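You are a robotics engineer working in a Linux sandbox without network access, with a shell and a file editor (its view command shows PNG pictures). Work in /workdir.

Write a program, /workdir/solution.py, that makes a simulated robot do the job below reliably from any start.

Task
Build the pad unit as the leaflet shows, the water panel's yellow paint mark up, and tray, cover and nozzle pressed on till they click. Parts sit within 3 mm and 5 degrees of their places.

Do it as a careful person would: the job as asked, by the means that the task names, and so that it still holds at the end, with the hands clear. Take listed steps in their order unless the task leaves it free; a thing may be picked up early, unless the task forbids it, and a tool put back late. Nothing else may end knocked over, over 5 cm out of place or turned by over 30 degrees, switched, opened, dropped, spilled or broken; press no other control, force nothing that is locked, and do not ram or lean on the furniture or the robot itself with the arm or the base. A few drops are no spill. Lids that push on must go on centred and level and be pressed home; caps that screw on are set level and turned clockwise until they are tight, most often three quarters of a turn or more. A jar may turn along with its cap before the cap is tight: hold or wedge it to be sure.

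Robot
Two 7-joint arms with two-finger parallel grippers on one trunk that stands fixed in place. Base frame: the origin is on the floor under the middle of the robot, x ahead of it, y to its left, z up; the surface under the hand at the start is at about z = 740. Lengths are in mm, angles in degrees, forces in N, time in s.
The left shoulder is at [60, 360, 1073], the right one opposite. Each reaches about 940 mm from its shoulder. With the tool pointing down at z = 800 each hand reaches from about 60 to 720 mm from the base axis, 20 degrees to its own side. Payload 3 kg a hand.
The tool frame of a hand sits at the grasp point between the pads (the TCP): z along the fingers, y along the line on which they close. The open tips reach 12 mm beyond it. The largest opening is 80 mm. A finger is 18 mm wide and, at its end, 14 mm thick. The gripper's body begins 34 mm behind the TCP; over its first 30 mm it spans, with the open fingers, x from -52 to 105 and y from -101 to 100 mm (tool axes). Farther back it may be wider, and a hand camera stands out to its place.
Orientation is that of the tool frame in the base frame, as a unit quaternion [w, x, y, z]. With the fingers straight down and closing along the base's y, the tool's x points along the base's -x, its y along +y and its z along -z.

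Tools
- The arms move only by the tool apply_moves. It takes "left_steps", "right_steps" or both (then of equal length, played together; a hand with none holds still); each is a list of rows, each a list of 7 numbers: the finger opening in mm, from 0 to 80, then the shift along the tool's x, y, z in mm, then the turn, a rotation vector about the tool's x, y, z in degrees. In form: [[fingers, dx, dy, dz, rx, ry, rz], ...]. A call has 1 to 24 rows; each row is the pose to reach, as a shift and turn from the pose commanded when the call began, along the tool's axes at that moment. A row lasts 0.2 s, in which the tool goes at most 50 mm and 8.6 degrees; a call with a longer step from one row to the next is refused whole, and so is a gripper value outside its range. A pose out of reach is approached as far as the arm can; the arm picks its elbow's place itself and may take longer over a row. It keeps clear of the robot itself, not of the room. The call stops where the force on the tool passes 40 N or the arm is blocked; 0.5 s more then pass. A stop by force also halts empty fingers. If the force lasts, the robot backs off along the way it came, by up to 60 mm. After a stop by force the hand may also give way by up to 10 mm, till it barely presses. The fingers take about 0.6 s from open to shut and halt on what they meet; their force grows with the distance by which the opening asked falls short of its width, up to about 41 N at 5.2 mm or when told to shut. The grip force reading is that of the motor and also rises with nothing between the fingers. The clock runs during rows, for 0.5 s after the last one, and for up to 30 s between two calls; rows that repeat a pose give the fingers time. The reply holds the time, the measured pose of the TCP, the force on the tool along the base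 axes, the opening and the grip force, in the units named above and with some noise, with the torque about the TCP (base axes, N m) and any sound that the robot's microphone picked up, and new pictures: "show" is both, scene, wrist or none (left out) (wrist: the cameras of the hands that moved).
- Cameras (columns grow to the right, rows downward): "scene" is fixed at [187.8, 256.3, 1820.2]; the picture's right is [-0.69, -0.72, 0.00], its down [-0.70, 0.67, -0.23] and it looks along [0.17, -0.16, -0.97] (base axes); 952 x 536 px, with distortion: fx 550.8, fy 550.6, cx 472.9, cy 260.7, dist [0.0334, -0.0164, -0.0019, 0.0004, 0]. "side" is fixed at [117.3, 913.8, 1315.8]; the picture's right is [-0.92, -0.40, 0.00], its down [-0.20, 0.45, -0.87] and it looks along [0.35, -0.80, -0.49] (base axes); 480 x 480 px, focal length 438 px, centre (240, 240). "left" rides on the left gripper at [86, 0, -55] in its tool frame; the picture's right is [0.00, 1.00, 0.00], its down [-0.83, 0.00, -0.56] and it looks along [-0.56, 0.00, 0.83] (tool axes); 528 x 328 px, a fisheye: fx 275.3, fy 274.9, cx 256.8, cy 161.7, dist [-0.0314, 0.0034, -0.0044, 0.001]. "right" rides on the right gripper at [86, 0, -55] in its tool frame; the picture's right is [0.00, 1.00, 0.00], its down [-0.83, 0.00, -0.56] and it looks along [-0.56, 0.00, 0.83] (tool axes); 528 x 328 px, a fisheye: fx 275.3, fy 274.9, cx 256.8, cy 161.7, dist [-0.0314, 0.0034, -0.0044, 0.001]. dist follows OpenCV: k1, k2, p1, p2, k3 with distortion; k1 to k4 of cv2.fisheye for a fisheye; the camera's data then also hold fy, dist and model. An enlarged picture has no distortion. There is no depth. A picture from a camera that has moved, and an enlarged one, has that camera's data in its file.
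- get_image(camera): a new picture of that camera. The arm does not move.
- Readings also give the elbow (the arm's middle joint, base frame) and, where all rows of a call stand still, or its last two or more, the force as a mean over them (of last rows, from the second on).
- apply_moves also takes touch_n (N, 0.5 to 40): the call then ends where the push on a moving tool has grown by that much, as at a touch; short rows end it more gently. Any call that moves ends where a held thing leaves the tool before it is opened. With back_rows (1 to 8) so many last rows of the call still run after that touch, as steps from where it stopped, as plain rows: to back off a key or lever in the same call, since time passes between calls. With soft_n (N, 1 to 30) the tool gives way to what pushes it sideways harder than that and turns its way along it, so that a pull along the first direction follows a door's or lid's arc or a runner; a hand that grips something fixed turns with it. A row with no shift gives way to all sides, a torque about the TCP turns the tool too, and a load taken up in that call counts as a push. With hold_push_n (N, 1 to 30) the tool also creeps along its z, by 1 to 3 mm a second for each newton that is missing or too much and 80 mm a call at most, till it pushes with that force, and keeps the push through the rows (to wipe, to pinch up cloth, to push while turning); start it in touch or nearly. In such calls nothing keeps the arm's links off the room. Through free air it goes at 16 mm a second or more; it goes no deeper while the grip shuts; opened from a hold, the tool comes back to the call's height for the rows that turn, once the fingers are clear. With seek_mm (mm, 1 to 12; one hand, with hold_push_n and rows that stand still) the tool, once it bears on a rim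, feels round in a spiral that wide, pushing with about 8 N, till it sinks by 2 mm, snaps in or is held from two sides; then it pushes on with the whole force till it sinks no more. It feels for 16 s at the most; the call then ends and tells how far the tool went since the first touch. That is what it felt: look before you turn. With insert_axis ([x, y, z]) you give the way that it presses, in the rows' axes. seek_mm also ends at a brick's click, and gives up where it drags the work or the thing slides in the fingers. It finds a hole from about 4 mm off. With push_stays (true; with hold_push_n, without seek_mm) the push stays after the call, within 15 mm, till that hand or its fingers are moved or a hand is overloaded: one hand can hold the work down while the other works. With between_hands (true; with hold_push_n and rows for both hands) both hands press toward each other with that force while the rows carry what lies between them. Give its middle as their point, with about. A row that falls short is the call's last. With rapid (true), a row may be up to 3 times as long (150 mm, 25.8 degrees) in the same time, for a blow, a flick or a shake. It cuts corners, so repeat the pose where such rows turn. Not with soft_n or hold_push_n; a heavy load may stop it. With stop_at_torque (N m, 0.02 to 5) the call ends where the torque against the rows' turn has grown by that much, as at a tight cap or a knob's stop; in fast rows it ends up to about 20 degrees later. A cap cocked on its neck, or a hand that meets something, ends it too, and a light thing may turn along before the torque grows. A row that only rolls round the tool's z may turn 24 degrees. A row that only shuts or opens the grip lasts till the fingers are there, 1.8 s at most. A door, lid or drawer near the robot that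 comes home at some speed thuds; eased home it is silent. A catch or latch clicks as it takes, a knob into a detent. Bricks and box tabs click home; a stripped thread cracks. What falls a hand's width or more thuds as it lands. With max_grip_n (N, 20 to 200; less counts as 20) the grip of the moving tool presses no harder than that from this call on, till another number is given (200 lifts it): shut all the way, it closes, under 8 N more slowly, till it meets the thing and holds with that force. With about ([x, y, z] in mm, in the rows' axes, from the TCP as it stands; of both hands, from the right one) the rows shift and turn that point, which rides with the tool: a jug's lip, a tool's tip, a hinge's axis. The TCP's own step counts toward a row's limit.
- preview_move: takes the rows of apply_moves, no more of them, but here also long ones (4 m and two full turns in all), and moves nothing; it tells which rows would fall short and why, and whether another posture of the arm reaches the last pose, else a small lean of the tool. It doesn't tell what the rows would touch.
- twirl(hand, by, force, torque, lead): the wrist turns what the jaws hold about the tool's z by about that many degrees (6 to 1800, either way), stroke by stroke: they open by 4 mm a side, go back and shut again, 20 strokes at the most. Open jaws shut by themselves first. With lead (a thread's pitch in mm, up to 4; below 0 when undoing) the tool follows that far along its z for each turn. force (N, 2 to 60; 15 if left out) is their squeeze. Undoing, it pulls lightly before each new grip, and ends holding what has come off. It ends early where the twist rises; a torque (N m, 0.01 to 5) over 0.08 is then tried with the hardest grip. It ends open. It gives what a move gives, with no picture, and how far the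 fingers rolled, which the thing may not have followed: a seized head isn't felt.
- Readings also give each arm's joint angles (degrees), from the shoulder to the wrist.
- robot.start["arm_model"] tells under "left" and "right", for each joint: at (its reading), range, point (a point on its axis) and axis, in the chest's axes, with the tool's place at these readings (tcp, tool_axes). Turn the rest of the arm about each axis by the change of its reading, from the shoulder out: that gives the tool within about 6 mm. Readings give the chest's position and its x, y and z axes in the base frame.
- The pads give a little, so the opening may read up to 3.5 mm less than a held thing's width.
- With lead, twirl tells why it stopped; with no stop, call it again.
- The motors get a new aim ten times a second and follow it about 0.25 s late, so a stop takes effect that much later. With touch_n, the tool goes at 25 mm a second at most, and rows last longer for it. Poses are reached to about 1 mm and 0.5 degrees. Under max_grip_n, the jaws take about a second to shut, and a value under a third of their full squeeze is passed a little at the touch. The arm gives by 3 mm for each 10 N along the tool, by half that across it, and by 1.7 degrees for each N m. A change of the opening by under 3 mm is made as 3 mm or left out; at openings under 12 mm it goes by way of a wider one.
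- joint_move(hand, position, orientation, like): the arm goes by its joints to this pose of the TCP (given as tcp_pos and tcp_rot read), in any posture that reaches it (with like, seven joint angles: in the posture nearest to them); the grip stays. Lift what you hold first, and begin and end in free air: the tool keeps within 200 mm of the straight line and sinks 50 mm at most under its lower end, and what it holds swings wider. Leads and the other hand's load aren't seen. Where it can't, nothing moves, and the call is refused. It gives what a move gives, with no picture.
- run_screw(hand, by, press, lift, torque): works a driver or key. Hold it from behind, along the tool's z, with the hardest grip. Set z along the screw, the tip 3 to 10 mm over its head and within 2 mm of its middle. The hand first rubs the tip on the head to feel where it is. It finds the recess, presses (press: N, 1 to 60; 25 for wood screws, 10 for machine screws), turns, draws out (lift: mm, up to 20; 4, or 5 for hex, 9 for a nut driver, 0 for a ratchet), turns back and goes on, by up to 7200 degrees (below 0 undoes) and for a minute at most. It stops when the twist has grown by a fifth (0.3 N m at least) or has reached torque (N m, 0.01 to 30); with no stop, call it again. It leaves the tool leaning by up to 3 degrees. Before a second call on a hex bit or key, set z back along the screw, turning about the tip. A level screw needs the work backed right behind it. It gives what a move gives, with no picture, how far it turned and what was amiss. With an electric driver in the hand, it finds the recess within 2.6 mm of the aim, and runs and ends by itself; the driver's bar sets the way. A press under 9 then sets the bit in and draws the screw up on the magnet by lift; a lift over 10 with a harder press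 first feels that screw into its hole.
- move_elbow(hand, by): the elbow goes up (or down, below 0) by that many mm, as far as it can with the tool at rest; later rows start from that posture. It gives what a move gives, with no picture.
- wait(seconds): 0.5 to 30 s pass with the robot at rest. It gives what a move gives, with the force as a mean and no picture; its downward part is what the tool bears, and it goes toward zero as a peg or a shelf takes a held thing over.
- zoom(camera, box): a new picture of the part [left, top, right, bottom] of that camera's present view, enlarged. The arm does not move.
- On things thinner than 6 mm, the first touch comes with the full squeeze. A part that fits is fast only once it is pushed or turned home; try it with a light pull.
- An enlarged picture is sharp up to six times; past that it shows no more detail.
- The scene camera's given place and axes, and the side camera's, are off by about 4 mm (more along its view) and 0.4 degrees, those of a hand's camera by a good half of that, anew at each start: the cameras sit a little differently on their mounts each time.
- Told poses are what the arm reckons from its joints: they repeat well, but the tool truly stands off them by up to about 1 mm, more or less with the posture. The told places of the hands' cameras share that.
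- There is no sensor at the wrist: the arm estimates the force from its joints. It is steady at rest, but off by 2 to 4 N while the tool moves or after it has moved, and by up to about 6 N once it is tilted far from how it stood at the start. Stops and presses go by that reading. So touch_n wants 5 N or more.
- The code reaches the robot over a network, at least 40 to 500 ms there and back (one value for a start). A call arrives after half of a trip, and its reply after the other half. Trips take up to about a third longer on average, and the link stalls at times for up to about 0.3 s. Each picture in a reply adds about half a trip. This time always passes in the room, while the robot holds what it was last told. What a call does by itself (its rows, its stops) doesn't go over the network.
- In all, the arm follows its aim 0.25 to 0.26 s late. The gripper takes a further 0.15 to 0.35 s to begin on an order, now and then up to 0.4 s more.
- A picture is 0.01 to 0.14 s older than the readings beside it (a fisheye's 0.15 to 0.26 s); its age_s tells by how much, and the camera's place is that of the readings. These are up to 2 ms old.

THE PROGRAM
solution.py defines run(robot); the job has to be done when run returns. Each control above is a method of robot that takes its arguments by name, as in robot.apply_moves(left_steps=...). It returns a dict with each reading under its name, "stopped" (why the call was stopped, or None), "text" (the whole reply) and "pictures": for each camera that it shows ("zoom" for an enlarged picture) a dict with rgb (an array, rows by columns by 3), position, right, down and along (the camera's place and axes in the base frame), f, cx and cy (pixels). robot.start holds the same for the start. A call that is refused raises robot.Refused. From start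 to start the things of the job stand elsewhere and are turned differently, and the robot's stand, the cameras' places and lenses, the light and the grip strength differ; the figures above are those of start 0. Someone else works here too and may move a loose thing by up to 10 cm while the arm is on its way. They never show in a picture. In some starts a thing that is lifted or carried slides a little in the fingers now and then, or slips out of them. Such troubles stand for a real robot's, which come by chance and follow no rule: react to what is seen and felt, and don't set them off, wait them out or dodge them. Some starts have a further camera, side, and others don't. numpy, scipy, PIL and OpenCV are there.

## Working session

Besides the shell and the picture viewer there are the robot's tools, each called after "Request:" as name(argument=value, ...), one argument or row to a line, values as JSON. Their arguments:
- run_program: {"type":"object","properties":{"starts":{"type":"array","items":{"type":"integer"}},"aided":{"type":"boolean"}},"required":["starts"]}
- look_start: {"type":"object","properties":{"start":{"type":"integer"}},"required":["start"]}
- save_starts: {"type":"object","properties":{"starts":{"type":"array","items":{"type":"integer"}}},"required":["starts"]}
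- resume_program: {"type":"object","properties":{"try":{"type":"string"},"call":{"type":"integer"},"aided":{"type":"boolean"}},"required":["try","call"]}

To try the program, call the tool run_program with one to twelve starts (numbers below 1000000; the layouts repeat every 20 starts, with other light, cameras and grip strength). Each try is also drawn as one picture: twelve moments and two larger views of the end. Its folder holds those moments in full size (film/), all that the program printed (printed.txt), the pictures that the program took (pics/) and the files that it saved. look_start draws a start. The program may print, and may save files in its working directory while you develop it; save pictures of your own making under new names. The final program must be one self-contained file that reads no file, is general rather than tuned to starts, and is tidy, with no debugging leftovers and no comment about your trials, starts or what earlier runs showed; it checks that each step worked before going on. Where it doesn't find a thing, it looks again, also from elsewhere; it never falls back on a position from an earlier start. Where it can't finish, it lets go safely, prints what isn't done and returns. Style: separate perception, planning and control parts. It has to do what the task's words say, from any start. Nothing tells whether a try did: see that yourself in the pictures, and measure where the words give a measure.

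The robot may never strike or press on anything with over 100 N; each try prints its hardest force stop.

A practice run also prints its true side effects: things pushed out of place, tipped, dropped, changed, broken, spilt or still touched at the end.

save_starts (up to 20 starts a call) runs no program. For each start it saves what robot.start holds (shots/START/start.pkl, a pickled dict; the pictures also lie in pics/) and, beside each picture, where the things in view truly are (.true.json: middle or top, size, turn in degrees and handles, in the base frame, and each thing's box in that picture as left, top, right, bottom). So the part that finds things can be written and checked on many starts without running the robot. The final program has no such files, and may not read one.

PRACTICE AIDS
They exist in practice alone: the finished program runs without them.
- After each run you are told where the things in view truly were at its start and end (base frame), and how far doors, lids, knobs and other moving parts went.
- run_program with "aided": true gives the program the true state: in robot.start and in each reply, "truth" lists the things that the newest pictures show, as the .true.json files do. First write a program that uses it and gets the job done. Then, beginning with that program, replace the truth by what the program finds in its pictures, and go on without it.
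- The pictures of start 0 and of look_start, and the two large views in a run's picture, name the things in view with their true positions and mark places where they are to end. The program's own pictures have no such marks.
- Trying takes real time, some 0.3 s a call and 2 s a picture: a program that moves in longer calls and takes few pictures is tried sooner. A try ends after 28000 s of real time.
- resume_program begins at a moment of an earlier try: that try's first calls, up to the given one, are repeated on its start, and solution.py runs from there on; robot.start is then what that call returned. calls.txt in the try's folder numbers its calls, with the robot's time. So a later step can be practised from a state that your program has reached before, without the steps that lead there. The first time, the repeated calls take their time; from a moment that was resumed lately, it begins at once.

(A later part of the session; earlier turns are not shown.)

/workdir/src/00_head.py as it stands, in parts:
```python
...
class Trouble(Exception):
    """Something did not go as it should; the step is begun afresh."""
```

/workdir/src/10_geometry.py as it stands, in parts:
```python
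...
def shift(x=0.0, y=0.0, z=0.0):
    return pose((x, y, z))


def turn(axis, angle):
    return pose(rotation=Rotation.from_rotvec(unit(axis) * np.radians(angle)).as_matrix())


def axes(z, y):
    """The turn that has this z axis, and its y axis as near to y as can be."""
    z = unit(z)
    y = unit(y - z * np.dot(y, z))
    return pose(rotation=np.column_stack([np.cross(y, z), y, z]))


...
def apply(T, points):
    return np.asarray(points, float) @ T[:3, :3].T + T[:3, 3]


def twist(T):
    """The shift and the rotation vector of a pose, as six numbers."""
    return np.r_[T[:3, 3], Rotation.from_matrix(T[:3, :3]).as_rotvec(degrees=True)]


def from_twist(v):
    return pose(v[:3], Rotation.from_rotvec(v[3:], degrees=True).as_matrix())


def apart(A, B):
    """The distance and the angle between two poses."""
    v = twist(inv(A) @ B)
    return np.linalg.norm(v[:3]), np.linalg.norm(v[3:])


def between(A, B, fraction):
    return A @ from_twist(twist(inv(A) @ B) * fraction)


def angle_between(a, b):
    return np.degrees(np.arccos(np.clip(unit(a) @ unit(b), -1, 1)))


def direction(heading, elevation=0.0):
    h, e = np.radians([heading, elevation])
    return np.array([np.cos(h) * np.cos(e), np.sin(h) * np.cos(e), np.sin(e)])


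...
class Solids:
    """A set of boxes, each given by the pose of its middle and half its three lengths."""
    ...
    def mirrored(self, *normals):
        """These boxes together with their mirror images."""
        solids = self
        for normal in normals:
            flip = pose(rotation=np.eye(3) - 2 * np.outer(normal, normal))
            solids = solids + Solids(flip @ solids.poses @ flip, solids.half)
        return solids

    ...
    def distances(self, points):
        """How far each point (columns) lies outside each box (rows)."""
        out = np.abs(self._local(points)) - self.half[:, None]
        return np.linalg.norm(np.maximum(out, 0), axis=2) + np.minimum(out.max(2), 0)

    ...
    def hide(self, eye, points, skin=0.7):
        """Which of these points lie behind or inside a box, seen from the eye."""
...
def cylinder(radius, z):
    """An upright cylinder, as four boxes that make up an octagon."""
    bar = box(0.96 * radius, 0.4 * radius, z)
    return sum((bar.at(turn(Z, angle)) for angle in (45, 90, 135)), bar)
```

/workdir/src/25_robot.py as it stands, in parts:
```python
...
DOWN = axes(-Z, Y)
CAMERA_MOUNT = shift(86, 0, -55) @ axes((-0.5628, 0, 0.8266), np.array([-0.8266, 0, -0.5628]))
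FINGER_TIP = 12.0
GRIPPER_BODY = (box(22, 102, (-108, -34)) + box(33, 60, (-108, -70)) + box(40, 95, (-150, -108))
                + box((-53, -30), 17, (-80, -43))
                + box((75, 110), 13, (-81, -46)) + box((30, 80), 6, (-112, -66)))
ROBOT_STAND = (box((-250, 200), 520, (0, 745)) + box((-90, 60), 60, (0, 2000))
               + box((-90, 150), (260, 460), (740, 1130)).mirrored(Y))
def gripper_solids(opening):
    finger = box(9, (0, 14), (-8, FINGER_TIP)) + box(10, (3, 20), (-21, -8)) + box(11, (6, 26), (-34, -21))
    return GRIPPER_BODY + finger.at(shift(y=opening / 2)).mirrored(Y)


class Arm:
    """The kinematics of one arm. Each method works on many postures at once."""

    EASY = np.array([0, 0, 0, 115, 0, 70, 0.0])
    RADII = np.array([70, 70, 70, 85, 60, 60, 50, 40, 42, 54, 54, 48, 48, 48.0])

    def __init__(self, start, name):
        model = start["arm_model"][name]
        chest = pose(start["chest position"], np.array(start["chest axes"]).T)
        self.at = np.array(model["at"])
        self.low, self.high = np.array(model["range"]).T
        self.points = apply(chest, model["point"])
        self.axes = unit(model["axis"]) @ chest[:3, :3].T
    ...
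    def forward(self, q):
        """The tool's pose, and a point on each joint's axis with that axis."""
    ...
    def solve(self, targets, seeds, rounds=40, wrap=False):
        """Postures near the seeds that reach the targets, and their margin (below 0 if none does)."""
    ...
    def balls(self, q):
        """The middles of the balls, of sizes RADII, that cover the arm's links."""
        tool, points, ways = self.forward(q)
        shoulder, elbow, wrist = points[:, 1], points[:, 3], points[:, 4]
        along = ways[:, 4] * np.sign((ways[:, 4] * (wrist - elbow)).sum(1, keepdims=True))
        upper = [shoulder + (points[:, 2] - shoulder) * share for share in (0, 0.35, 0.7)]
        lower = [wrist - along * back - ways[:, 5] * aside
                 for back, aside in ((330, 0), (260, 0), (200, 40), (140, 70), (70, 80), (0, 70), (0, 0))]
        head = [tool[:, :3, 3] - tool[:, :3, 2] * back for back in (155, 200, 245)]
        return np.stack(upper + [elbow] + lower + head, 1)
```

View /workdir/v/m.png

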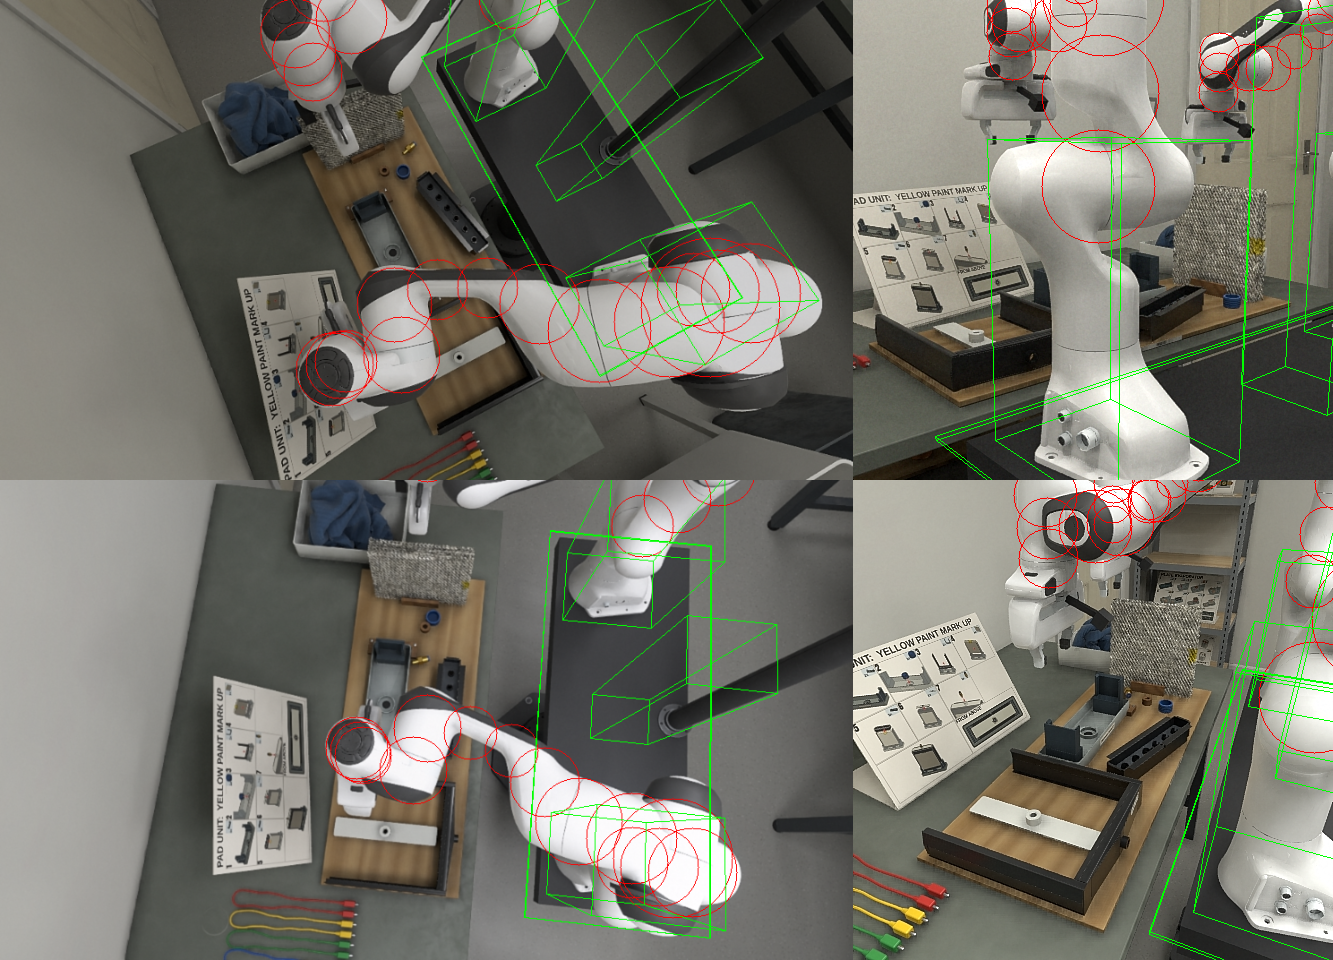

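```bash
cd /workdir && python - <<'E'
import re
s=open('src/25_robot.py').read()
s=s.replace("box((-250, 200), 520, (0, 745)) + box((-90, 60), 60, (0, 2000))","box((-250, 200), 520, (0, 745)) + box((-250, -80), 80, (0, 2000))")
s=s.replace("RADII = np.array([70, 70, 70, 85, 60, 60, 50, 40, 42, 54, 54, 48, 48, 48.0])","RADII = np.array([70, 70, 70, 85, 60, 60, 50, 40, 42, 54, 54, 50, 48, 48, 48.0])")
s=s.replace("for back, aside in ((330, 0), (260, 0), (200, 40), (140, 70), (70, 80), (0, 70), (0, 0))]","for back, aside in ((330, 0), (260, 0), (200, 40), (140, 70), (70, 80), (0, 70), (0, 15), (0, -15))]")
open('src/25_robot.py','w').write(s)
E
cat > src/30_kit.py <<'E'
# ==================================================================================================
# The model of the kit. Each part's own axes are those that it has in the finished unit: z up,
# y along the base, x to the base's far side.
# ==================================================================================================

BOARD_TOP = 752.0
BASE_ON_BOARD = shift(60, -45)
BOARD_SIZE = np.array([170.0, 420.0])
BOARD_FIXTURES = (box(52, (21, 34), (0, 30)).mirrored(Y).at(shift(0, -360))
                  + cylinder(12.5, (0, 18)).at(shift(-20, -265))
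                  + box((30, 62), (135, 172), (0, 12)).mirrored(X, Y).at(BASE_ON_BOARD))
# The bench, and the room beyond the board's edges, which is left to whatever stands there.
KEEP_OUT = (box((-250, 900), 1200, (-100, -12)) + box((190, 900), 1200, (0, 265))
            + box((460, 900), 1200, (0, 1200)) + box((30, 900), (-1200, -432), (0, 145)))


@dataclass
class Grasp:
    tool: np.ndarray      # the tool's pose in the part's axes
    width: float
    opening: float
    cost: float = 0.0


@dataclass(eq=False)
class Part:
    name: str
    solids: Solids
    resting: np.ndarray = field(default_factory=pose)   # how it lies on the board
    seat: np.ndarray = field(default_factory=pose)      # its place in the base's axes
    turns: tuple = (0,)           # the turns about z that leave it the same
    depth: float = 0.0            # how far above its seat it first meets the unit
    clicks: bool = False
    grasps: list = ()             # to mount it
    spare_grasps: list = ()       # only to move it to where there is more room
    second_grasps: list = ()      # for the other hand, where one cannot take it all the way
    pushes: list = ()             # to press it home with the fingertips


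def grasp_family(point, approach, closing, width, play, tilts=(0,), cost=0.0, flipped=0.0):
    """Grasps at a point, tilted about the closing line, with the camera to either side."""
    straight = pose(point) @ axes(approach, closing)
    return [Grasp(straight @ turn(Y, tilt) @ turn(Z, flip), width, min(width + 2 * play, 80),
                  cost + abs(tilt) / 15 + flipped * (flip > 0))
            for tilt in tilts for flip in (0, 180)]


def base_part():
    pan = box(50, 160, (0, 4)) + box((47, 50), 160, (0, 35)).mirrored(X) + box(50, (157, 160), (0, 35)).mirrored(Y)
    post = (box(36, (110, 145.5), (0, 48)) + box(36, (137.5, 145.5), (0, 105))
            + box((30, 36), (121.5, 145.5), (0, 105)).mirrored(X))
    return Part("base", pan + post.mirrored(Y), turns=(0, 180))


def strainer_part():
    grasps = [grasp for aside, play in itertools.product((0, 4), (8, 4))
              for grasp in grasp_family((aside, 0, 24), -Z, Y, 38, play, (0, -12, 12, -20, 20, -27, 27),
                                        cost=aside / 3 + (8 - play) / 4)]
    spare = (grasp_family((0, 0, 24), -Z, Y, 38, 4, (-35, 35, -45, 45))
             + grasp_family((0, 17.5, 24), -Z, Y, 3, 4, (0, -15, 15)))
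    return Part("strainer", cylinder(19, (0, 24)), seat=shift(z=6), turns=tuple(range(0, 360, 15)), depth=9,
                grasps=grasps, spare_grasps=spare)


def frame_part():
    leg = box(28.5, (131, 135), (0, 287)) + box((26.5, 28.5), (120.7, 133), (0, 285)).mirrored(X)
    solids = leg.mirrored(Y) + box(28.5, 133, (0, 22.5)) + box(9, 9, (-21, 0))
    grasps = [grasp for side in (-1, 1)
              for grasp in grasp_family((-23, side * 127.5, 112), X, -Y, 12.3, 14, (0, -15, 15), flipped=1.0)]
    return Part("frame", solids, shift(z=28.5) @ turn(Y, 90), shift(z=48), depth=58, grasps=grasps,
                spare_grasps=grasps)


def panel_part():
    grasps = grasp_family((0, -106.5, 60), Y, X, 41, 14, flipped=2.0)
    second = [grasp for along in (0, -35, 35, -70, 70)
              for grasp in grasp_family((0, along, 113), -Z, X, 41, 12, (0, -12, 12, -22, 22), cost=abs(along) / 35)]
    return Part("panel", box(20.5, 126.5, 123), shift(z=126.5) @ axes(-X, -Z), shift(z=186), (0, 180), depth=274,
                grasps=grasps, second_grasps=second)


def tray_part():
    solids = box(22.3, 127, (-50, 0)) + box(35.5, 113, (-2, 0)) + box(16.5, 132, (-2, 0))
    across = [grasp for along in (-20, 20) for grasp in grasp_family((0, along, 1), -Z, X, 70.5, 5, (0, -12, 12))]
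    by_wall = [grasp for side, along in itertools.product((-28, 28), (-20, 20))
               for grasp in grasp_family((side, along, 1), -Z, X, 15, 4, (0, -12, 12))]
    return Part("tray", solids, shift(z=50), shift(z=338), depth=49, clicks=True, grasps=across,
                spare_grasps=by_wall, pushes=grasp_family((0, 18, FINGER_TIP), -Z, X, 44, 0, (0, -12, 12)))


def cover_part():
    solids = box(23, 127, (-20, -18)) + box(20, 122, (-27, -20)) + cylinder(13, (-18, 0))
    grasps = [grasp for angle in (0, 90, 45, -45)
              for grasp in grasp_family((0, 0, -1), -Z, direction(angle), 26, 9, (0, -12, 12), cost=abs(angle) / 60)]
    pushes = [grasp for angle in (0, 90)
              for grasp in grasp_family((0, 0, FINGER_TIP), -Z, direction(angle), 0, 0, (0, -12, 12))]
    return Part("cover", solids, shift(z=27), shift(z=358), (0, 180), depth=8, clicks=True, grasps=grasps,
                spare_grasps=grasps, pushes=pushes)


def nozzle_part():
    solids = cylinder(5.2, (-16, 0)) + cylinder(10.5, (0, 11)) + cylinder(8.2, (11, 30))
    grasps = [grasp for (tilt, height), play in itertools.product(((0, 3), (12, 4.5), (22, 5.5)), (7, 3.5))
              for grasp in grasp_family((height, 0, 22), -X, Y, 16.5, play, (-tilt,), (7 - play) / 4, flipped=3.0)]
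    spare = [grasp for tilt, height in ((0, 3), (-15, 5), (15, 5), (-30, 6), (30, 6))
             for grasp in grasp_family((height, 0, 7), -X, Z, 46, 5, (tilt,))]
    pushes = [grasp for angle in (0, 90)
              for grasp in grasp_family((0, 0, 30 + FINGER_TIP), -Z, direction(angle), 0, 0, (0, -12, 12))]
    return Part("nozzle", solids, shift(z=10) @ axes(-X, Y), shift(z=358), tuple(range(0, 360, 60)), depth=16,
                clicks=True, grasps=grasps, spare_grasps=spare, pushes=pushes)


BASE, STRAINER, FRAME, PANEL = base_part(), strainer_part(), frame_part(), panel_part()
TRAY, COVER, NOZZLE = tray_part(), cover_part(), nozzle_part()
ORDER = (STRAINER, FRAME, PANEL, TRAY, COVER, NOZZLE)


class World:
    """Where the parts are believed to be."""

    def __init__(self):
        self.poses = {}
        self.mounted = []

    @property
    def board(self):
        return self.poses[BASE] @ inv(BASE_ON_BOARD)

    def seat(self, part):
        return self.poses[BASE] @ part.seat

    def solids(self, without=()):
        things = (part.solids.at(T) for part, T in self.poses.items() if part not in without)
        return sum(things, BOARD_FIXTURES.at(self.board))


E
cat > src/50_planning.py <<'E'
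# ==================================================================================================
# Planning
# ==================================================================================================

ROOMY = 30.0          # a gap that counts as plenty
TRAVEL_GAP = 22.0     # the gap kept on the way
BACK_OFF = 80.0       # how far from a grasp the hand stops to look
HOVER = 35.0          # how far above the unit a part is lined up


@dataclass
class Plan:
    hand: object
    grasp: Grasp
    cost: float
    pick: np.ndarray             # the posture before the grasp
    target: np.ndarray = None    # where the part is to go
    place: np.ndarray = None     # the posture above that place


class Planner:
    """Finds grasps, viewpoints and routes that keep the arms clear of everything."""

    def __init__(self, world, hands):
        self.world, self.hands = world, hands

    def obstacles(self, hand, without=(), other_arm=True):
        solids = ROBOT_STAND
        if BASE in self.world.poses:
            solids += self.world.solids((*without, hand.load)) + KEEP_OUT.at(self.world.board)
        else:
            solids += box((250, 1200), 1200, (0, BOARD_TOP + 258))
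        return solids + self.other(hand).solids() if other_arm else solids

    def other(self, hand):
        return next(other for other in self.hands if other is not hand)

    @staticmethod
    def clearance(arm, q, moving, obstacles):
        """The least gap of the hand's solids and the arm's links, at each posture."""
        balls = arm.balls(q)[:, 3:]
        links = obstacles.distances(balls.reshape(-1, 3)).min(0).reshape(len(q), -1) - arm.RADII[3:]
        return np.minimum(obstacles.clearance(moving, arm.forward(q)[0], ROOMY), links.min(1))

    def postures(self, hand, tools):
        """The easiest posture for each tool pose, and its margin."""
        arm = hand.arm
        seeds = [arm.middle + [0, 0, 0, 0, roll, 0, 0] for roll in (0, -70, 70)]
        q, margin = arm.solve(np.repeat(tools, 3, 0), np.tile(seeds, (len(tools), 1)), wrap=True)
        strain = np.abs(q - arm.middle)[:, [2, 4]].sum(1) / 20 - np.minimum(margin, 25)
        best = 3 * np.arange(len(tools)) + strain.reshape(-1, 3).argmin(1)
        return q[best], margin[best]

    def strokes(self, hand, starts, ends, openings, obstacles, most=60):
        """The cost of each straight move of the tool, and the posture to begin it in."""
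        starts, ends, openings = np.array(starts), np.array(ends), np.array(openings)
        stations = [starts + (ends - starts) * share for share in (0, 0.5, 0.8, 1)]
        gap, cost, first = np.zeros(len(ends)), np.full(len(ends), np.inf), np.zeros((len(ends), 7))
        for opening in np.unique(openings):
            same = openings == opening
            gap[same] = np.min([obstacles.clearance(gripper_solids(opening), T[same], ROOMY) for T in stations], 0)
        free = np.flatnonzero(gap > 1.5)
        if not len(free):
            return cost, first
        q, margin = self.postures(hand, starts[free])
        first[free], gap = q, gap[free]
        for T in stations:
            q, reached = hand.arm.solve(T[free], q, rounds=14)
            margin = np.minimum(margin, reached)
            gap = np.minimum(gap, self.clearance(hand.arm, q, GRIPPER_BODY, obstacles))
        good = (gap > 1.5) & (margin > 5)
        cost[free[good]] = 20 / (gap[good] + 1) + 25 / np.minimum(margin[good], 35)
        return cost, first

    def grasp_costs(self, hand, grasps, places, obstacles, lift=None):
        """For each grasp, the cheapest of the part's equal places: its cost, its number, the posture.

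        The hand comes along its fingers, or from `lift` mm straight above."""
        ends = [place @ grasp.tool for grasp in grasps for place in places]
        starts = [T @ shift(z=-BACK_OFF) if lift is None else shift(z=lift) @ T for T in ends]
        openings = np.repeat([grasp.opening for grasp in grasps], len(places))
        cost, q = self.strokes(hand, starts, ends, openings, obstacles)
        best = cost.reshape(len(grasps), -1).argmin(1)
        flat = len(places) * np.arange(len(grasps)) + best
        return cost[flat], best, q[flat]

    def transfer(self, part, grasps, sources, targets, lift, hands=None):
        """The best way to take the part from one of its equal poses to one of the targets."""
        plans = []
        for hand in hands or self.hands:
            obstacles = self.obstacles(hand, [part], other_arm=False)
            pick, source, before = self.grasp_costs(hand, grasps, sources, obstacles)
            usable = np.flatnonzero(np.isfinite(pick))
            if len(usable):
                place, target, above = self.grasp_costs(hand, [grasps[i] for i in usable], targets, obstacles, lift)
                for n, i in enumerate(usable):
                    same = inv(sources[0]) @ sources[source[i]]
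                    grasp = Grasp(same @ grasps[i].tool, grasps[i].width, grasps[i].opening)
                    cost = grasps[i].cost + pick[i] + place[n] + np.abs(before[i] - above[n]).max() / 150
                    plans.append(Plan(hand, grasp, cost, before[i], targets[target[n]] @ inv(same), above[n]))
        return min((plan for plan in plans if np.isfinite(plan.cost)), key=lambda plan: plan.cost, default=None)

    def reach(self, part, grasps, hands, other_arm, sink=0.0):
        """The best way to put a hand to a part where it is, and then to go down with it by `sink` mm."""
        plans, place = [], self.world.poses[part]
        for hand in hands:
            cost, _, q = self.grasp_costs(hand, grasps, [place], self.obstacles(hand, [part], other_arm))
            if sink:
                cost += self.grasp_costs(hand, grasps, [shift(z=-sink) @ place],
                                         self.obstacles(hand, [part], False), sink)[0]
            plans += [Plan(hand, grasp, cost[i] + grasp.cost, q[i]) for i, grasp in enumerate(grasps)]
        return min((plan for plan in plans if np.isfinite(plan.cost)), key=lambda plan: plan.cost, default=None)

    def free_places(self, part, count=12):
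        """Places on the board where the part would lie with the most room about it."""
        places = np.array([self.world.board @ shift(x, y) @ turn(Z, angle) @ part.resting
                           for x in range(-120, 121, 40) for y in range(-360, 361, 40) for angle in (0, 90, 180, 270)])
        rim = box((170, 400), 600, (0, 9)).mirrored(X) + box(400, (420, 600), (0, 9)).mirrored(Y)
        on_board = rim.at(self.world.board @ shift(z=part.resting[2, 3] - 5)).clearance(part.solids, places, 20) > 10
        room = self.world.solids([part]).clearance(part.solids, places, 110) * on_board
        way = np.linalg.norm(places[:, :3, 3] - self.world.poses[part][:3, 3], axis=1)
        return [places[i] for i in np.argsort(way / 20 - room)[:count] if room[i] > 15]

    def viewpoint(self, hand, points, distance, wish, without=()):
        """A posture from which the hand's camera sees these points, best from the wished direction."""
        target = (points.min(0) + points.max(0)) / 2
        ways = [direction(h, e) for h in range(0, 360, 15) for e in (5, 20, 35, 50, 65, 80)]
        awkward = np.repeat([min(angle_between(way, w) for w in wish) for way in ways], 4)
        tools = np.array([pose(target + way * distance * far) @ axes(-way, side * Z) @ turn(X, -8) @ inv(CAMERA_MOUNT)
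                          for way in ways for side in (1, -1) for far in (1, 1.25)])
        awkward = awkward / 8 + np.tile([0, 1.5], len(tools) // 2)
        obstacles, moving = self.obstacles(hand), hand.tool_solids()
        free = np.flatnonzero((awkward < 9) & (obstacles.clearance(moving, tools, ROOMY) > TRAVEL_GAP + 5))
        if not len(free):
            return None
        q, margin = self.postures(hand, tools[free])
        good = (margin > 8) & (self.clearance(hand.arm, q, moving, obstacles) > TRAVEL_GAP + 5)
        screens = self.obstacles(hand, without)
        hidden = [screens.hide((T @ CAMERA_MOUNT)[:3, 3], points).mean() for T in tools[free]]
        cost = awkward[free] + 8 * np.array(hidden) + 25 / margin.clip(1, 35) + np.abs(q - hand.joints).max(1) / 120
        return q[np.where(good, cost, np.inf).argmin()] if good.any() else None

    def route(self, hand, goal):
        """Postures from the present one to the goal, with free straight lines between them."""
        arm, obstacles, moving = hand.arm, self.obstacles(hand), hand.tool_solids()
        nodes = np.array([hand.joints, goal])
        ends = arm.forward(nodes)[0][:, :3, 3]
        at_ends = self.clearance(arm, nodes, moving, obstacles)

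        def free(a, b):
            q = np.linspace(a, b, int(np.abs(a - b).max() / 2) + 3)
            away = np.linalg.norm(arm.forward(q)[0][:, None, :3, 3] - ends, axis=2)
            needed = np.minimum(TRAVEL_GAP, (at_ends - 1 - 0.2 * np.abs(at_ends) + 0.1 * away).min(1))
            return (self.clearance(arm, q, moving, obstacles) >= needed).all()

        if free(*nodes):
            return nodes
        offsets = [shift(x, y * hand.side, z) for x in (0, -90, -180) for y in (0, 140) for z in (0, 60, 140, 240, 340)]
        seeds = np.linspace(*nodes, 5)
        detours = np.array([offset @ T for T in arm.forward(seeds)[0] for offset in offsets])
        q, margin = arm.solve(detours, np.repeat(seeds, len(offsets), 0), rounds=25)
        nodes = np.r_[nodes, q[(margin > 5) & (self.clearance(arm, q, moving, obstacles) > TRAVEL_GAP)]]
        tips = arm.forward(nodes)[0][:, :3, 3]
        length = np.linalg.norm(tips[:, None] - tips, axis=2) + 2 * np.abs(nodes[:, None] - nodes).max(2) + 40
        queue, done = [(0.0, 0.0, [0])], set()
        for _ in range(2000):
            while queue and queue[0][2][-1] in done:
                heapq.heappop(queue)
            if not queue:
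                break
            _, cost, path = heapq.heappop(queue)
            last = path[-1]
            if len(path) > 1 and not free(nodes[path[-2]], nodes[last]):
                continue
            if last == 1:
                return nodes[path]
            done.add(last)
            for n in set(range(len(nodes))) - done:
                so_far = cost + length[last, n]
                heapq.heappush(queue, (so_far + 1.5 * length[n, 1] * (n != 1), so_far, path + [n]))
        raise Trouble(f"no free way for the {hand.name} hand")


E
cat > src/60_control.py <<'E'
# ==================================================================================================
# Control
# ==================================================================================================

MAX_ROWS = 24


class Link:
    """Makes the calls to the robot and keeps its latest readings."""

    def __init__(self, robot):
        self.robot = robot
        self.readings = dict(robot.start)

    def call(self, name, **arguments):
        try:
            reply = getattr(self.robot, name)(**arguments)
        except self.robot.Refused as refusal:
            raise Trouble(f"{name} was refused: {refusal}") from refusal
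        self.readings.update(reply)
        dev_call(self, name, arguments, reply)  #D
        return reply


class Hand:
    """Moves one arm and its gripper, and keeps track of what it holds."""

    def __init__(self, link, world, name):
        self.link, self.world, self.name = link, world, name
        self.side = 1 if name == "left" else -1
        self.arm = Arm(link.readings, name)
        self.opening = min(self.width, 80.0)
        self.load = None          # the part in the fingers
        self.held = None          # its pose in the tool's axes
        self.clicked = False

    def _reading(self, name):
        return np.array(self.link.readings[f"{self.name}_{name}"], float)

    @property
    def pose(self):
        w, x, y, z = self._reading("tcp_rot")
        return pose(self._reading("tcp_pos"), Rotation.from_quat([x, y, z, w]).as_matrix())

    @property
    def joints(self):
        return self._reading("joint angles")

    @property
    def width(self):
        return float(self._reading("width"))

    @property
    def force(self):
        return self._reading("wrist_force")

    def tool_solids(self):
        """The gripper and its load, in the tool's axes."""
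        solids = gripper_solids(self.width)
        return solids + self.load.solids.at(self.held) if self.load else solids

    def solids(self):
        """The gripper and the arm, where they are now."""
        balls = [pose(middle) for middle in self.arm.balls(self.joints[None])[0]]
        return gripper_solids(self.width).at(self.pose) + Solids(balls, np.outer(self.arm.RADII, [0.9] * 3))

    def _rows(self, steps, **options):
        """One call with these steps from the commanded pose. Tells whether a touch ended it."""
        rows = [[float(self.opening), *map(float, twist(step))] for step in steps]
        reply = self.link.call("apply_moves", **{f"{self.name}_steps": rows}, **options)
        self.clicked |= any(line.startswith("heard") and ("snap" in line or "click" in line)
                            for line in reply["text"].splitlines())
        if self.load:
            self.world.poses[self.load] = self.pose @ self.held
        stopped = reply["stopped"]
        if stopped and "as much as was asked" not in stopped:
            raise Trouble(f"the {self.name} hand was stopped: {stopped}")
        return bool(stopped)

    def play(self, poses, **options):
        """Goes through these poses, one to a row. Tells whether a touch ended the move."""
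        for first in range(0, len(poses), MAX_ROWS):
            here, chunk = inv(self.pose), poses[first:first + MAX_ROWS]
            if self._rows([here @ T for T in chunk], **options):
                return True
            distance, angle = apart(self.pose, chunk[-1])
            if not options and (distance > 15 or angle > 6):
                raise Trouble(f"the {self.name} hand fell {distance:.0f} mm and {angle:.0f} degrees short")
        return False

    def _eased(self, track, pace):
        """Rows along a finely sampled track of poses, gathering and losing speed gently."""
        steps = [apart(A, B) for A, B in zip(track, track[1:])]
        effort = np.r_[0, np.cumsum([max(mm / 45, degrees / 7.5, 1e-6) for mm, degrees in steps])] / pace
        count = int(np.ceil(effort[-1])) + 3
        speed = np.minimum(np.minimum(np.arange(1, count + 1), np.arange(count, 0, -1)), 4)
        places = np.interp(np.cumsum(speed) / speed.sum() * effort[-1], effort, np.arange(len(track)))
        return [between(track[int(p)], track[min(int(p) + 1, len(track) - 1)], p % 1) for p in places]

    def follow(self, route):
        """Moves the tool as it would go if the joints went straight from posture to posture."""
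        pace, rows = 0.55 if self.load else 0.85, []
        for a, b in zip(route, route[1:]):
            track = list(self.arm.forward(np.linspace(a, b, 21))[0])
            if not rows:
                error = inv(track[0]) @ self.pose
                track = [T @ between(error, pose(), n / 20) for n, T in enumerate(track)]
            rows += self._eased(track, pace)
        self.play(rows)
        log('follow', self.name, len(route), len(rows), 'want', np.round(route[-1]).astype(int), 'off', np.round(self.joints - route[-1]).astype(int))  #D

    def line(self, target, pace=0.4):
        here = self.pose
        self.play(self._eased([between(here, target, n / 4) for n in range(5)], pace))

    def settle(self, target):
        """Goes to a pose nearby and takes out what the arm falls short by."""
        for _ in range(3):
            distance, angle = apart(self.pose, target)
            if distance < 0.45 and angle < 0.2:
                return
            self.line(target, 0.3)

    def feel(self, target, force, step=4.0):
        """Goes straight towards the target until it is pushed back. Tells whether it was."""
        here = self.pose
        count = max(int(np.ceil(apart(here, target)[0] / step)), 2)
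        return self.play([between(here, target, n / count) for n in range(1, count + 1)], touch_n=force)

    def set_fingers(self, opening):
        if opening == 0 or abs(opening - self.width) > 1.5:
            self.opening = opening
            self._rows([pose()] * 3)

    def grip(self, part, width):
        self.set_fingers(0)
        log('grip', self.name, part.name, self.width, self._reading('grasp_force'), self.force)  #D
        if not width - 4 < self.width < width + 3:
            raise Trouble(f"the fingers closed to {self.width:.0f} mm on the {part.name}")
        self.load, self.held = part, inv(self.pose) @ self.world.poses[part]

    def release(self, opening):
        self.load = None
        self.set_fingers(opening)


E
cat > src/70_job.py <<'E'
# ==================================================================================================
# The job
# ==================================================================================================

HAND_OVER = 112.0     # how far above its seat the panel changes hands


class Job:
    def __init__(self, robot):
        self.link, self.world = Link(robot), World()
        self.hands = [Hand(self.link, self.world, name) for name in ("left", "right")]
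        self.planner = Planner(self.world, self.hands)
        self.eyes = Eyes(self.link, self.world, self.hands)

    def travel(self, hand, tool, near=None):
        """Takes the hand through free air to a tool pose, in a posture near the given one."""
        if near is None:
            q, margin = self.planner.postures(hand, tool[None])
        else:
            q, margin = hand.arm.solve(tool[None], near, rounds=14)
        if margin[0] < 0:
            raise Trouble(f"the {hand.name} hand cannot reach there")
        if apart(hand.pose, tool)[0] > 3 or np.abs(hand.joints - q[0]).max() > 30:
            hand.follow(self.planner.route(hand, q[0]))

    def park(self, hand):
        self.travel(hand, shift(400, 540 * hand.side, 1200) @ DOWN)
        hand.set_fingers(80)

    def watch(self, hand, part, points, distance, wish):
        q = self.planner.viewpoint(hand, points, distance, wish, [part])
        log('view', hand.name, q)  #D
        if q is not None:
            hand.follow(self.planner.route(hand, q))
        return q is not None

    def pick(self, part, plan):
        hand, grasp = plan.hand, plan.grasp
        self.park(self.planner.other(hand))
        hand.set_fingers(80)
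        self.travel(hand, self.world.poses[part] @ grasp.tool @ shift(z=-BACK_OFF), plan.pick)
        before = self.world.poses[part]
        self.eyes.locate(part, hand)
        if apart(before, self.world.poses[part])[0] > 8:
            log('moved!', part.name)  #D
            return False
        self.close_on(hand, part, grasp)
        hand.line(hand.pose @ shift(z=-BACK_OFF), 0.3)
        return True

    def close_on(self, hand, part, grasp):
        tool = self.world.poses[part] @ grasp.tool
        hand.set_fingers(grasp.opening)
        hand.line(tool @ shift(z=-35))
        hand.settle(tool @ shift(z=-35))
        if hand.feel(tool, 8):
            raise Trouble(f"the fingers met something on the way to the {part.name}")
        hand.settle(tool)
        self.eyes.locate(part, hand)
        hand.grip(part, grasp.width)

    def equal_poses(self, part):
        here = self.world.poses[part]
        upright = angle_between(here[:3, 2], Z) < 10
        return [here @ turn(Z, angle) for angle in (part.turns if upright else (0,))]

    def take(self, part):
        for _ in range(5):
            self.eyes.survey()
            stop = HAND_OVER if part.second_grasps else 0
            seats = [shift(z=stop) @ self.world.seat(part) @ turn(Z, angle) for angle in part.turns]
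            plan = self.planner.transfer(part, part.grasps, self.equal_poses(part), seats, part.depth - stop + HOVER)
            log('plan', part.name, plan and (plan.hand.name, round(plan.cost, 1), np.round(twist(plan.grasp.tool)), plan.grasp.opening, np.round(plan.pick), np.round(plan.place)))  #D
            if plan and plan.cost < 11:
                if self.pick(part, plan):
                    return plan
            else:
                self.move_aside(part)
        raise Trouble(f"the {part.name} could not be taken")

    def move_aside(self, part):
        places = self.planner.free_places(part)
        plan = self.planner.transfer(part, part.spare_grasps, self.equal_poses(part), places, 60)
        log('aside', part.name, plan and (plan.hand.name, round(plan.cost, 1), np.round(twist(plan.grasp.tool)), np.round(twist(plan.target))))  #D
        if not plan:
            raise Trouble(f"there is no room to grasp the {part.name}")
        if self.pick(part, plan):
            hand = plan.hand
            self.travel(hand, shift(z=60) @ plan.target @ inv(hand.held), plan.place)
            hand.line(shift(z=12) @ plan.target @ inv(hand.held))
            hand.feel(shift(z=-20) @ hand.pose, 6, 2)
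            self.let_go(hand, plan.grasp.opening)

    def let_go(self, hand, opening):
        hand.release(opening)
        hand.line(hand.pose @ shift(z=-BACK_OFF), 0.3)

    def mount(self, part):
        plan = self.take(part)
        hand, grasp = plan.hand, plan.grasp
        helper = self.planner.other(hand)
        self.eyes.inspect(part, [hand])
        stop = HAND_OVER if part.second_grasps else 0
        seat = shift(z=-stop) @ plan.target
        self.travel(hand, shift(z=part.depth + HOVER) @ seat @ inv(hand.held), plan.place)
        distance, wish = VIEWS[part]
        points = apply(self.world.poses[part], part.solids.poses[:, :3, 3])
        self.watch(helper, part, np.r_[points, [seat[:3, 3]]], distance, [direction(h, wish) for h in (140, 220)])
        self.eyes.inspect(part, [hand, helper])
        hand.line(shift(z=part.depth + 7) @ seat @ inv(hand.held))
        hand.settle(shift(z=part.depth + 7) @ seat @ inv(hand.held))
        self.eyes.inspect(part, [hand, helper])
        if part.second_grasps:
            if hand.feel(plan.target @ inv(hand.held), 7):
                raise Trouble("the panel sticks")
            self.eyes.inspect(part, [hand, helper])
            second = self.planner.reach(part, part.second_grasps, [helper], True, HAND_OVER)
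            log('second', second and (round(second.cost, 1), np.round(twist(second.grasp.tool)), np.round(second.pick)))  #D
            self.travel(helper, self.world.poses[part] @ second.grasp.tool @ shift(z=-BACK_OFF), second.pick)
            self.close_on(helper, part, second.grasp)
            self.let_go(hand, grasp.opening)
            hand, helper, grasp = helper, hand, second.grasp
        hand.clicked = False
        touched = hand.feel(shift(z=-8) @ seat @ inv(hand.held), 8)
        log('down', touched, np.round(twist(inv(seat) @ self.world.poses[part]), 1), hand.clicked)  #D
        if part.clicks:
            hand.feel(shift(z=-25) @ hand.pose, 33, 1.1)
            log('press', np.round(twist(inv(seat) @ self.world.poses[part]), 1), hand.clicked, hand.force)  #D
        self.eyes.inspect(part, [hand, helper])
        self.let_go(hand, grasp.opening)
        self.world.poses[part] = seat
        self.world.mounted.append(part)
        self.eyes.inspect(part, [hand, helper])

    def run(self):
        for hand in self.hands:
            self.eyes.calibrate(hand)
            hand.line(shift(z=max(0, 1150 - hand.pose[2, 3])) @ hand.pose)
            self.park(hand)
        for part in ORDER:
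            self.mount(part)
        for hand in self.hands:
            self.park(hand)
        self.eyes.survey()


VIEWS = {STRAINER: (260, 50), FRAME: (400, 30), PANEL: (400, 20), TRAY: (300, 35), COVER: (280, 35), NOZZLE: (180, 30)}


def run(robot):
    Job(robot).run()
E
cat > dev/stub_eyes.py <<'E'
NAMES={'drain strainer':STRAINER,'short pad frame':FRAME,'small water panel':PANEL,'black water tray':TRAY,'splash cover':COVER,'feed nozzle':NOZZLE,'drain base':BASE}
def truth_pose(part,t):
    x,y,z=t['centre']; R=turn(Z,t['yaw']+90)
    if part is BASE: return shift(x,y,752)@R
    if part is STRAINER: return shift(x,y,752)
    if part is PANEL: return shift(x,y,752)@part.resting
    off={FRAME:-132,NOZZLE:7}.get(part,0)
    return shift(x,y,752)@R@shift(off)@part.resting
class Eyes:
    def __init__(s,link,world,hands): s.link,s.world,s.hands=link,world,hands; s.update(link.readings)
    def update(s,r,only=None):
        for t in r.get('truth',[]):
            p=NAMES.get(t['name'])
            if p and p not in s.world.mounted and not any(h.load is p for h in s.hands) and t['foot_top_z'][0]<755:
                T=truth_pose(p,t)
                if p in s.world.poses and apart(T,s.world.poses[p])[0]>3: log('MOVED',p.name,np.round(s.world.poses[p][:3,3]),t)
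                s.world.poses[p]=T
    def zoom(s,cam,C,pts,tag):
        P=apply(inv(C),pts)
        if cam=='scene':
            c=s.link.robot.start['pictures']['scene']; u=P[:,:2]/P[:,2:]*c['f']+[c['cx'],c['cy']]; W,H=952,536
        else:
            r=np.linalg.norm(P[:,:2],axis=1,keepdims=True); u=P[:,:2]/r*np.arctan2(r,P[:,2:])*275+[260,163]; W,H=528,328
        lo=(u.min(0)-14).clip(0,[W-30,H-30]); hi=(u.max(0)+14).clip(lo+30,[W,H])
        r=s.link.call('zoom',camera=cam,box=[float(v) for v in (*lo,*hi)])
        DEV['shots'].append(dict(tag=tag,cam=cam,box=(lo,hi),pic=r['pictures']['zoom'],truth=r.get('truth'),poses={p.name:T for p,T in s.world.poses.items()},mounted=[p.name for p in s.world.mounted],hands={h.name:(h.pose,h.joints,h.width,h.load and h.load.name) for h in s.hands},n=DEV['n']))
        return r
    def corners(s,part):
        S=part.solids.at(s.world.poses[part]); c=np.array(list(itertools.product((-1,1),repeat=3)))
        return np.vstack([apply(T,c*h) for T,h in zip(S.poses,S.half)])
    def calibrate(s,hand):
        s.zoom(hand.name,hand.pose@CAMERA_MOUNT,apply(hand.pose,[[x,y,z] for x in(-9,9) for y in(-54,54) for z in(-8,12)]),'fingers')
    def survey(s):
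        c=s.link.robot.start['pictures']['scene']; C=pose(c['position'],np.column_stack([c['right'],c['down'],c['along']]))
        if BASE not in s.world.poses or not s.world.mounted: s.update(s.link.call('get_image',camera='scene'))
        s.update(s.zoom('scene',C,apply(s.world.board,[[x,y,z] for x in(-170,170) for y in(-420,420) for z in(0,200)]),'survey'))
    def locate(s,part,hand):
        s.update(s.zoom(hand.name,hand.pose@CAMERA_MOUNT,s.corners(part),'locate '+part.name))
    def inspect(s,part,hands):
        for h in hands:
            pts=s.corners(part); seat=s.world.seat(part)
            if apart(seat,s.world.poses[part])[0]<400 and np.linalg.norm((seat-s.world.poses[part])[:2,3])<30: pts=np.r_[pts,pts-[0,0,s.world.poses[part][2,3]-seat[2,3]]*np.array(min(1,60/max(1,s.world.poses[part][2,3]-seat[2,3])))]
            r=s.zoom(h.name,h.pose@CAMERA_MOUNT,pts,'inspect '+part.name)
        for t in r.get('truth',[]):
            if NAMES.get(t['name']) is part:
                c={BASE:52,STRAINER:12,FRAME:133,PANEL:0,TRAY:-25,COVER:-13.5,NOZZLE:7}[part]
                log('   true-believed',part.name,np.round(np.array(t['centre'])-apply(s.world.poses[part],[0,0,c]),1),t['yaw'],t['tilt'],t['foot_top_z'])
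E
cat > dev/devtail.py <<'E'

import pickle, time, traceback
np.set_printoptions(suppress=True, linewidth=200, precision=2)
DEV={'calls':[],'shots':[],'n':0,'t':0,'notes':[]}
def log(*a): print('%3d %5.0f'%(DEV['n'],DEV['t']),*a,flush=True)
def dev_call(link,name,args,reply):
    DEV['n']+=1; DEV['t']=link.readings.get('time',0)
    if name in('apply_moves','joint_move','move_elbow'):
        DEV['calls'].append((name,args,{k:v for k,v in reply.items() if k not in('pictures','text')}))
        extra=[l for l in reply['text'].split('\n') if not l.startswith(('time','left_','right_','chest','left joints','right joints')) and 'as much as was asked' not in l]
        if extra: log('TEXT',[l[:300] for l in extra])
_run=run
def run(robot):
    t=time.process_time()
    try: _run(robot)
    except Exception: traceback.print_exc(file=__import__('sys').stdout)
    log('cpu',time.process_time()-t)
    DEV['start']={k:v for k,v in robot.start.items()}
    pickle.dump(DEV,open('dev.pkl','wb'))
E
cat > build.sh <<'E'
#!/bin/bash
# build.sh stub|dev|final
cd /workdir
case $1 in
 stub) cat src/00* src/10* src/25* src/30* dev/stub_eyes.py src/50* src/60* src/70* dev/devtail.py > solution.py;;
 dev) cat src/*.py dev/devtail.py > solution.py;;
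 final) cat src/*.py | grep -v '#D$' > solution.py;;
esac
python -m py_compile solution.py && wc -l solution.py
E
chmod +x build.sh; ./build.sh stub
cat > dev/fake.py <<'E'
# kinematic stand-in for the robot: checks the planner offline
import sys,pickle,json,glob,os
os.chdir('/workdir'); G={'__name__':'sol'}; exec(compile(open('solution.py').read(),'solution.py','exec'),G); globals().update({k:v for k,v in G.items() if k!='__name__'})
class Fake:
    class Refused(Exception): pass
    def __init__(s,n):
        s.start=pickle.load(open(f'shots/{n}/start.pkl','rb')); T={}
        for f in glob.glob(f'shots/{n}/pics/*.true.json'):
            for t in json.load(open(f))['things']: T[t['name']]=t
        if 'drain base' not in T:
            f=T['splash cover']['centre']; T['drain base']=dict(name='drain base',centre=[f[0]+35,f[1]-322,804],yaw=-90,foot_top_z=[752,857])
        b=T['drain base']['centre']
        T.setdefault('short pad frame',dict(name='short pad frame',centre=[b[0]-61,b[1]+322,780],yaw=-90,foot_top_z=[752,857]))
        T.setdefault('splash cover',dict(name='splash cover',centre=[b[0]-35,b[1]+322,780],yaw=0,foot_top_z=[752,857]))
        T.setdefault('small water panel',dict(name='small water panel',centre=[b[0]-60,b[1]-315,780],yaw=0,foot_top_z=[752,857]))
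        s.start['truth']=list(T.values()); s.r={k:v for k,v in s.start.items() if k not in('truth','pictures')}
        s.arm={h:Arm(s.start,h) for h in('left','right')}
    def zoom(s,**k): return dict(pictures={'zoom':None})
    def get_image(s,**k): return {}
    def apply_moves(s,**k):
        for h in s.arm:
            if h+'_steps' in k:
                q=np.array(s.r[h+'_joint angles'])[None]; T0=s.arm[h].forward(q)[0][0]; prev=np.zeros(6)
                assert len(k[h+'_steps'])<=24
                for row in k[h+'_steps']:
                    d,a=apart(from_twist(prev),from_twist(np.array(row[1:]))); assert d<=50 and a<=8.6,(d,a); prev=np.array(row[1:])
                    q,m=s.arm[h].solve((T0@from_twist(prev))[None],q,rounds=8); s.r['time']+=.2
                T=s.arm[h].forward(q)[0][0]; s.r[h+'_joint angles']=q[0]; s.r[h+'_tcp_pos']=T[:3,3]; s.r[h+'_tcp_rot']=Rotation.from_matrix(T[:3,:3]).as_quat(scalar_first=True)
                s.r[h+'_width']=row[0] if row[0] else (s.r[h+'_width'] if s.r[h+'_grasp_force'] else s.want); s.r[h+'_grasp_force']=0 if row[0] else 30
        s.r['text']='time'; s.r['stopped']=None; s.r['time']+=.5
        return dict(s.r)
og=Hand.grip
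def grip(self,part,width): self.link.robot.want=width; og(self,part,width)
Hand.grip=grip
of=Hand.feel
def feel(self,target,force,step=4.):
    if force>20: return True
    return of(self,target,force,step)
Hand.feel=feel
os.chdir('/tmp')
for n in map(int,sys.argv[1:]):
    print('=====',n); DEV['n']=0; G['run'](Fake(n))
E
OMP_NUM_THREADS=1 python dev/fake.py 7
```

```text
931 solution.py
===== 7Traceback (most recent call last):
  File "/workdir/dev/fake.py", line 42, in <module>
    print('=====',n); DEV['n']=0; G['run'](Fake(n))
                                           ~~~~^^^
  File "/workdir/dev/fake.py", line 7, in __init__
    s.start=pickle.load(open(f'shots/{n}/start.pkl','rb')); T={}
                        ~~~~^^^^^^^^^^^^^^^^^^^^^^^^^^^^^
FileNotFoundError: [Errno 2] No such file or directory: 'shots/7/start.pkl'
```

```bash
cd /workdir && sed -i "s#f'shots/#f'/workdir/shots/#g" dev/fake.py && OMP_NUM_THREADS=1 python dev/fake.py 7
```

```text
===== 7
  3     6 follow left 2 17 want [-23 -32  -4 131  -2  81 -26] off [ 14  -1 -11   0  -6   1   6]
  6     9 follow right 2 8 want [-23 -32  -4 131  -2  81 -26] off [ 7  0 -5  0 -3  0  3]
  8     9 plan strainer ('left', np.float64(6.6), array([  0.,   0.,  24.,  90., 156.,   0.]), 54, array([54., 52.,  5., 72., -4., 57., -0.]), array([36., 41.,  3., 96., -2., 43., 40.]))
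 10    17 follow left 2 31 want [54 52  4 72 -4 57  0] off [-2  0  3  0 -3  0  1]
 16    23 grip left strainer 38.0 30.0 [0. 0. 0.]
 20    31 follow left 4 25 want [36 41  3 96 -3 43 40] off [ 2  0 -3  0  2  0 -1]
 20    31 view right [ 18.62  -8.2   -0.18 150.41  51.57  23.99 -86.88]
 21    35 follow right 3 19 want [ 19  -8   0 150  52  24 -87] off [0 0 0 0 0 0 0]
 27    39 down False [-0.  0. -8. -0.  0.  0.] False
 34    42 plan frame ('left', np.float64(4.0), array([ -23., -128.,  112.,  127.,    0.,  127.]), 40.3, array([  23.,   11.,    4.,  137.,   -1.,   33., -152.]), array([  58.,   35.,    1.,  100., -114.,   69.,  -41.]))
 35    47 follow right 3 20 want [-23 -32  -4 131  -2  81 -26] off [-1  0  1  0  0  0  0]
 38    56 follow left 3 36 want [  23   11    4  137   -1   33 -152] off [-2  0  2  0 -1  0  0]
 44    62 grip left frame 12.3 30.0 [0. 0. 0.]
 48    74 follow left 3 42 want [  59   35    0  100 -113   69  -41] off [-2  0  2  0 -1  1  0]
 48    74 view right [ 43.22   4.04   5.94  96.26 -14.31  81.02  96.57]
 49    79 follow right 3 23 want [ 43   4   6  96 -14  81  97] off [-9  0  9  0 -1  0  0]
 55    85 down False [-0.  0. -8. -0. -0. -0.] False
 62    88 plan panel ('right', np.float64(6.1), array([   0., -106.,   60.,  -69.,  -69.,  -69.]), 69, array([ -3., -23.,  -0., 144.,  -0.,  59.,  -3.]), array([ -1.,  -4.,  -1., 115.,  89.,  92.,  70.]))
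Traceback (most recent call last):
  File "solution.py", line 927, in run
    try: _run(robot)
         ~~~~^^^^^^^
  File "solution.py", line 912, in run
    Job(robot).run()
    ~~~~~~~~~~~~~~^^
  File "solution.py", line 902, in run
    self.mount(part)
    ~~~~~~~~~~^^^^^^
  File "solution.py", line 860, in mount
    plan = self.take(part)
  File "solution.py", line 836, in take
    if self.pick(part, plan):
       ~~~~~~~~~^^^^^^^^^^^^
  File "solution.py", line 800, in pick
    self.park(self.planner.other(hand))
    ~~~~~~~~~^^^^^^^^^^^^^^^^^^^^^^^^^^
  File "solution.py", line 788, in park
    self.travel(hand, shift(400, 540 * hand.side, 1200) @ DOWN)
    ~~~~~~~~~~~^^^^^^^^^^^^^^^^^^^^^^^^^^^^^^^^^^^^^^^^^^^^^^^^
  File "solution.py", line 785, in travel
    hand.follow(self.planner.route(hand, q[0]))
                ~~~~~~~~~~~~~~~~~~^^^^^^^^^^^^
  File "solution.py", line 613, in route
    raise Trouble(f"no free way for the {hand.name} hand")
sol.Trouble: no free way for the left hand
 62    88 cpu 20.085512314
```

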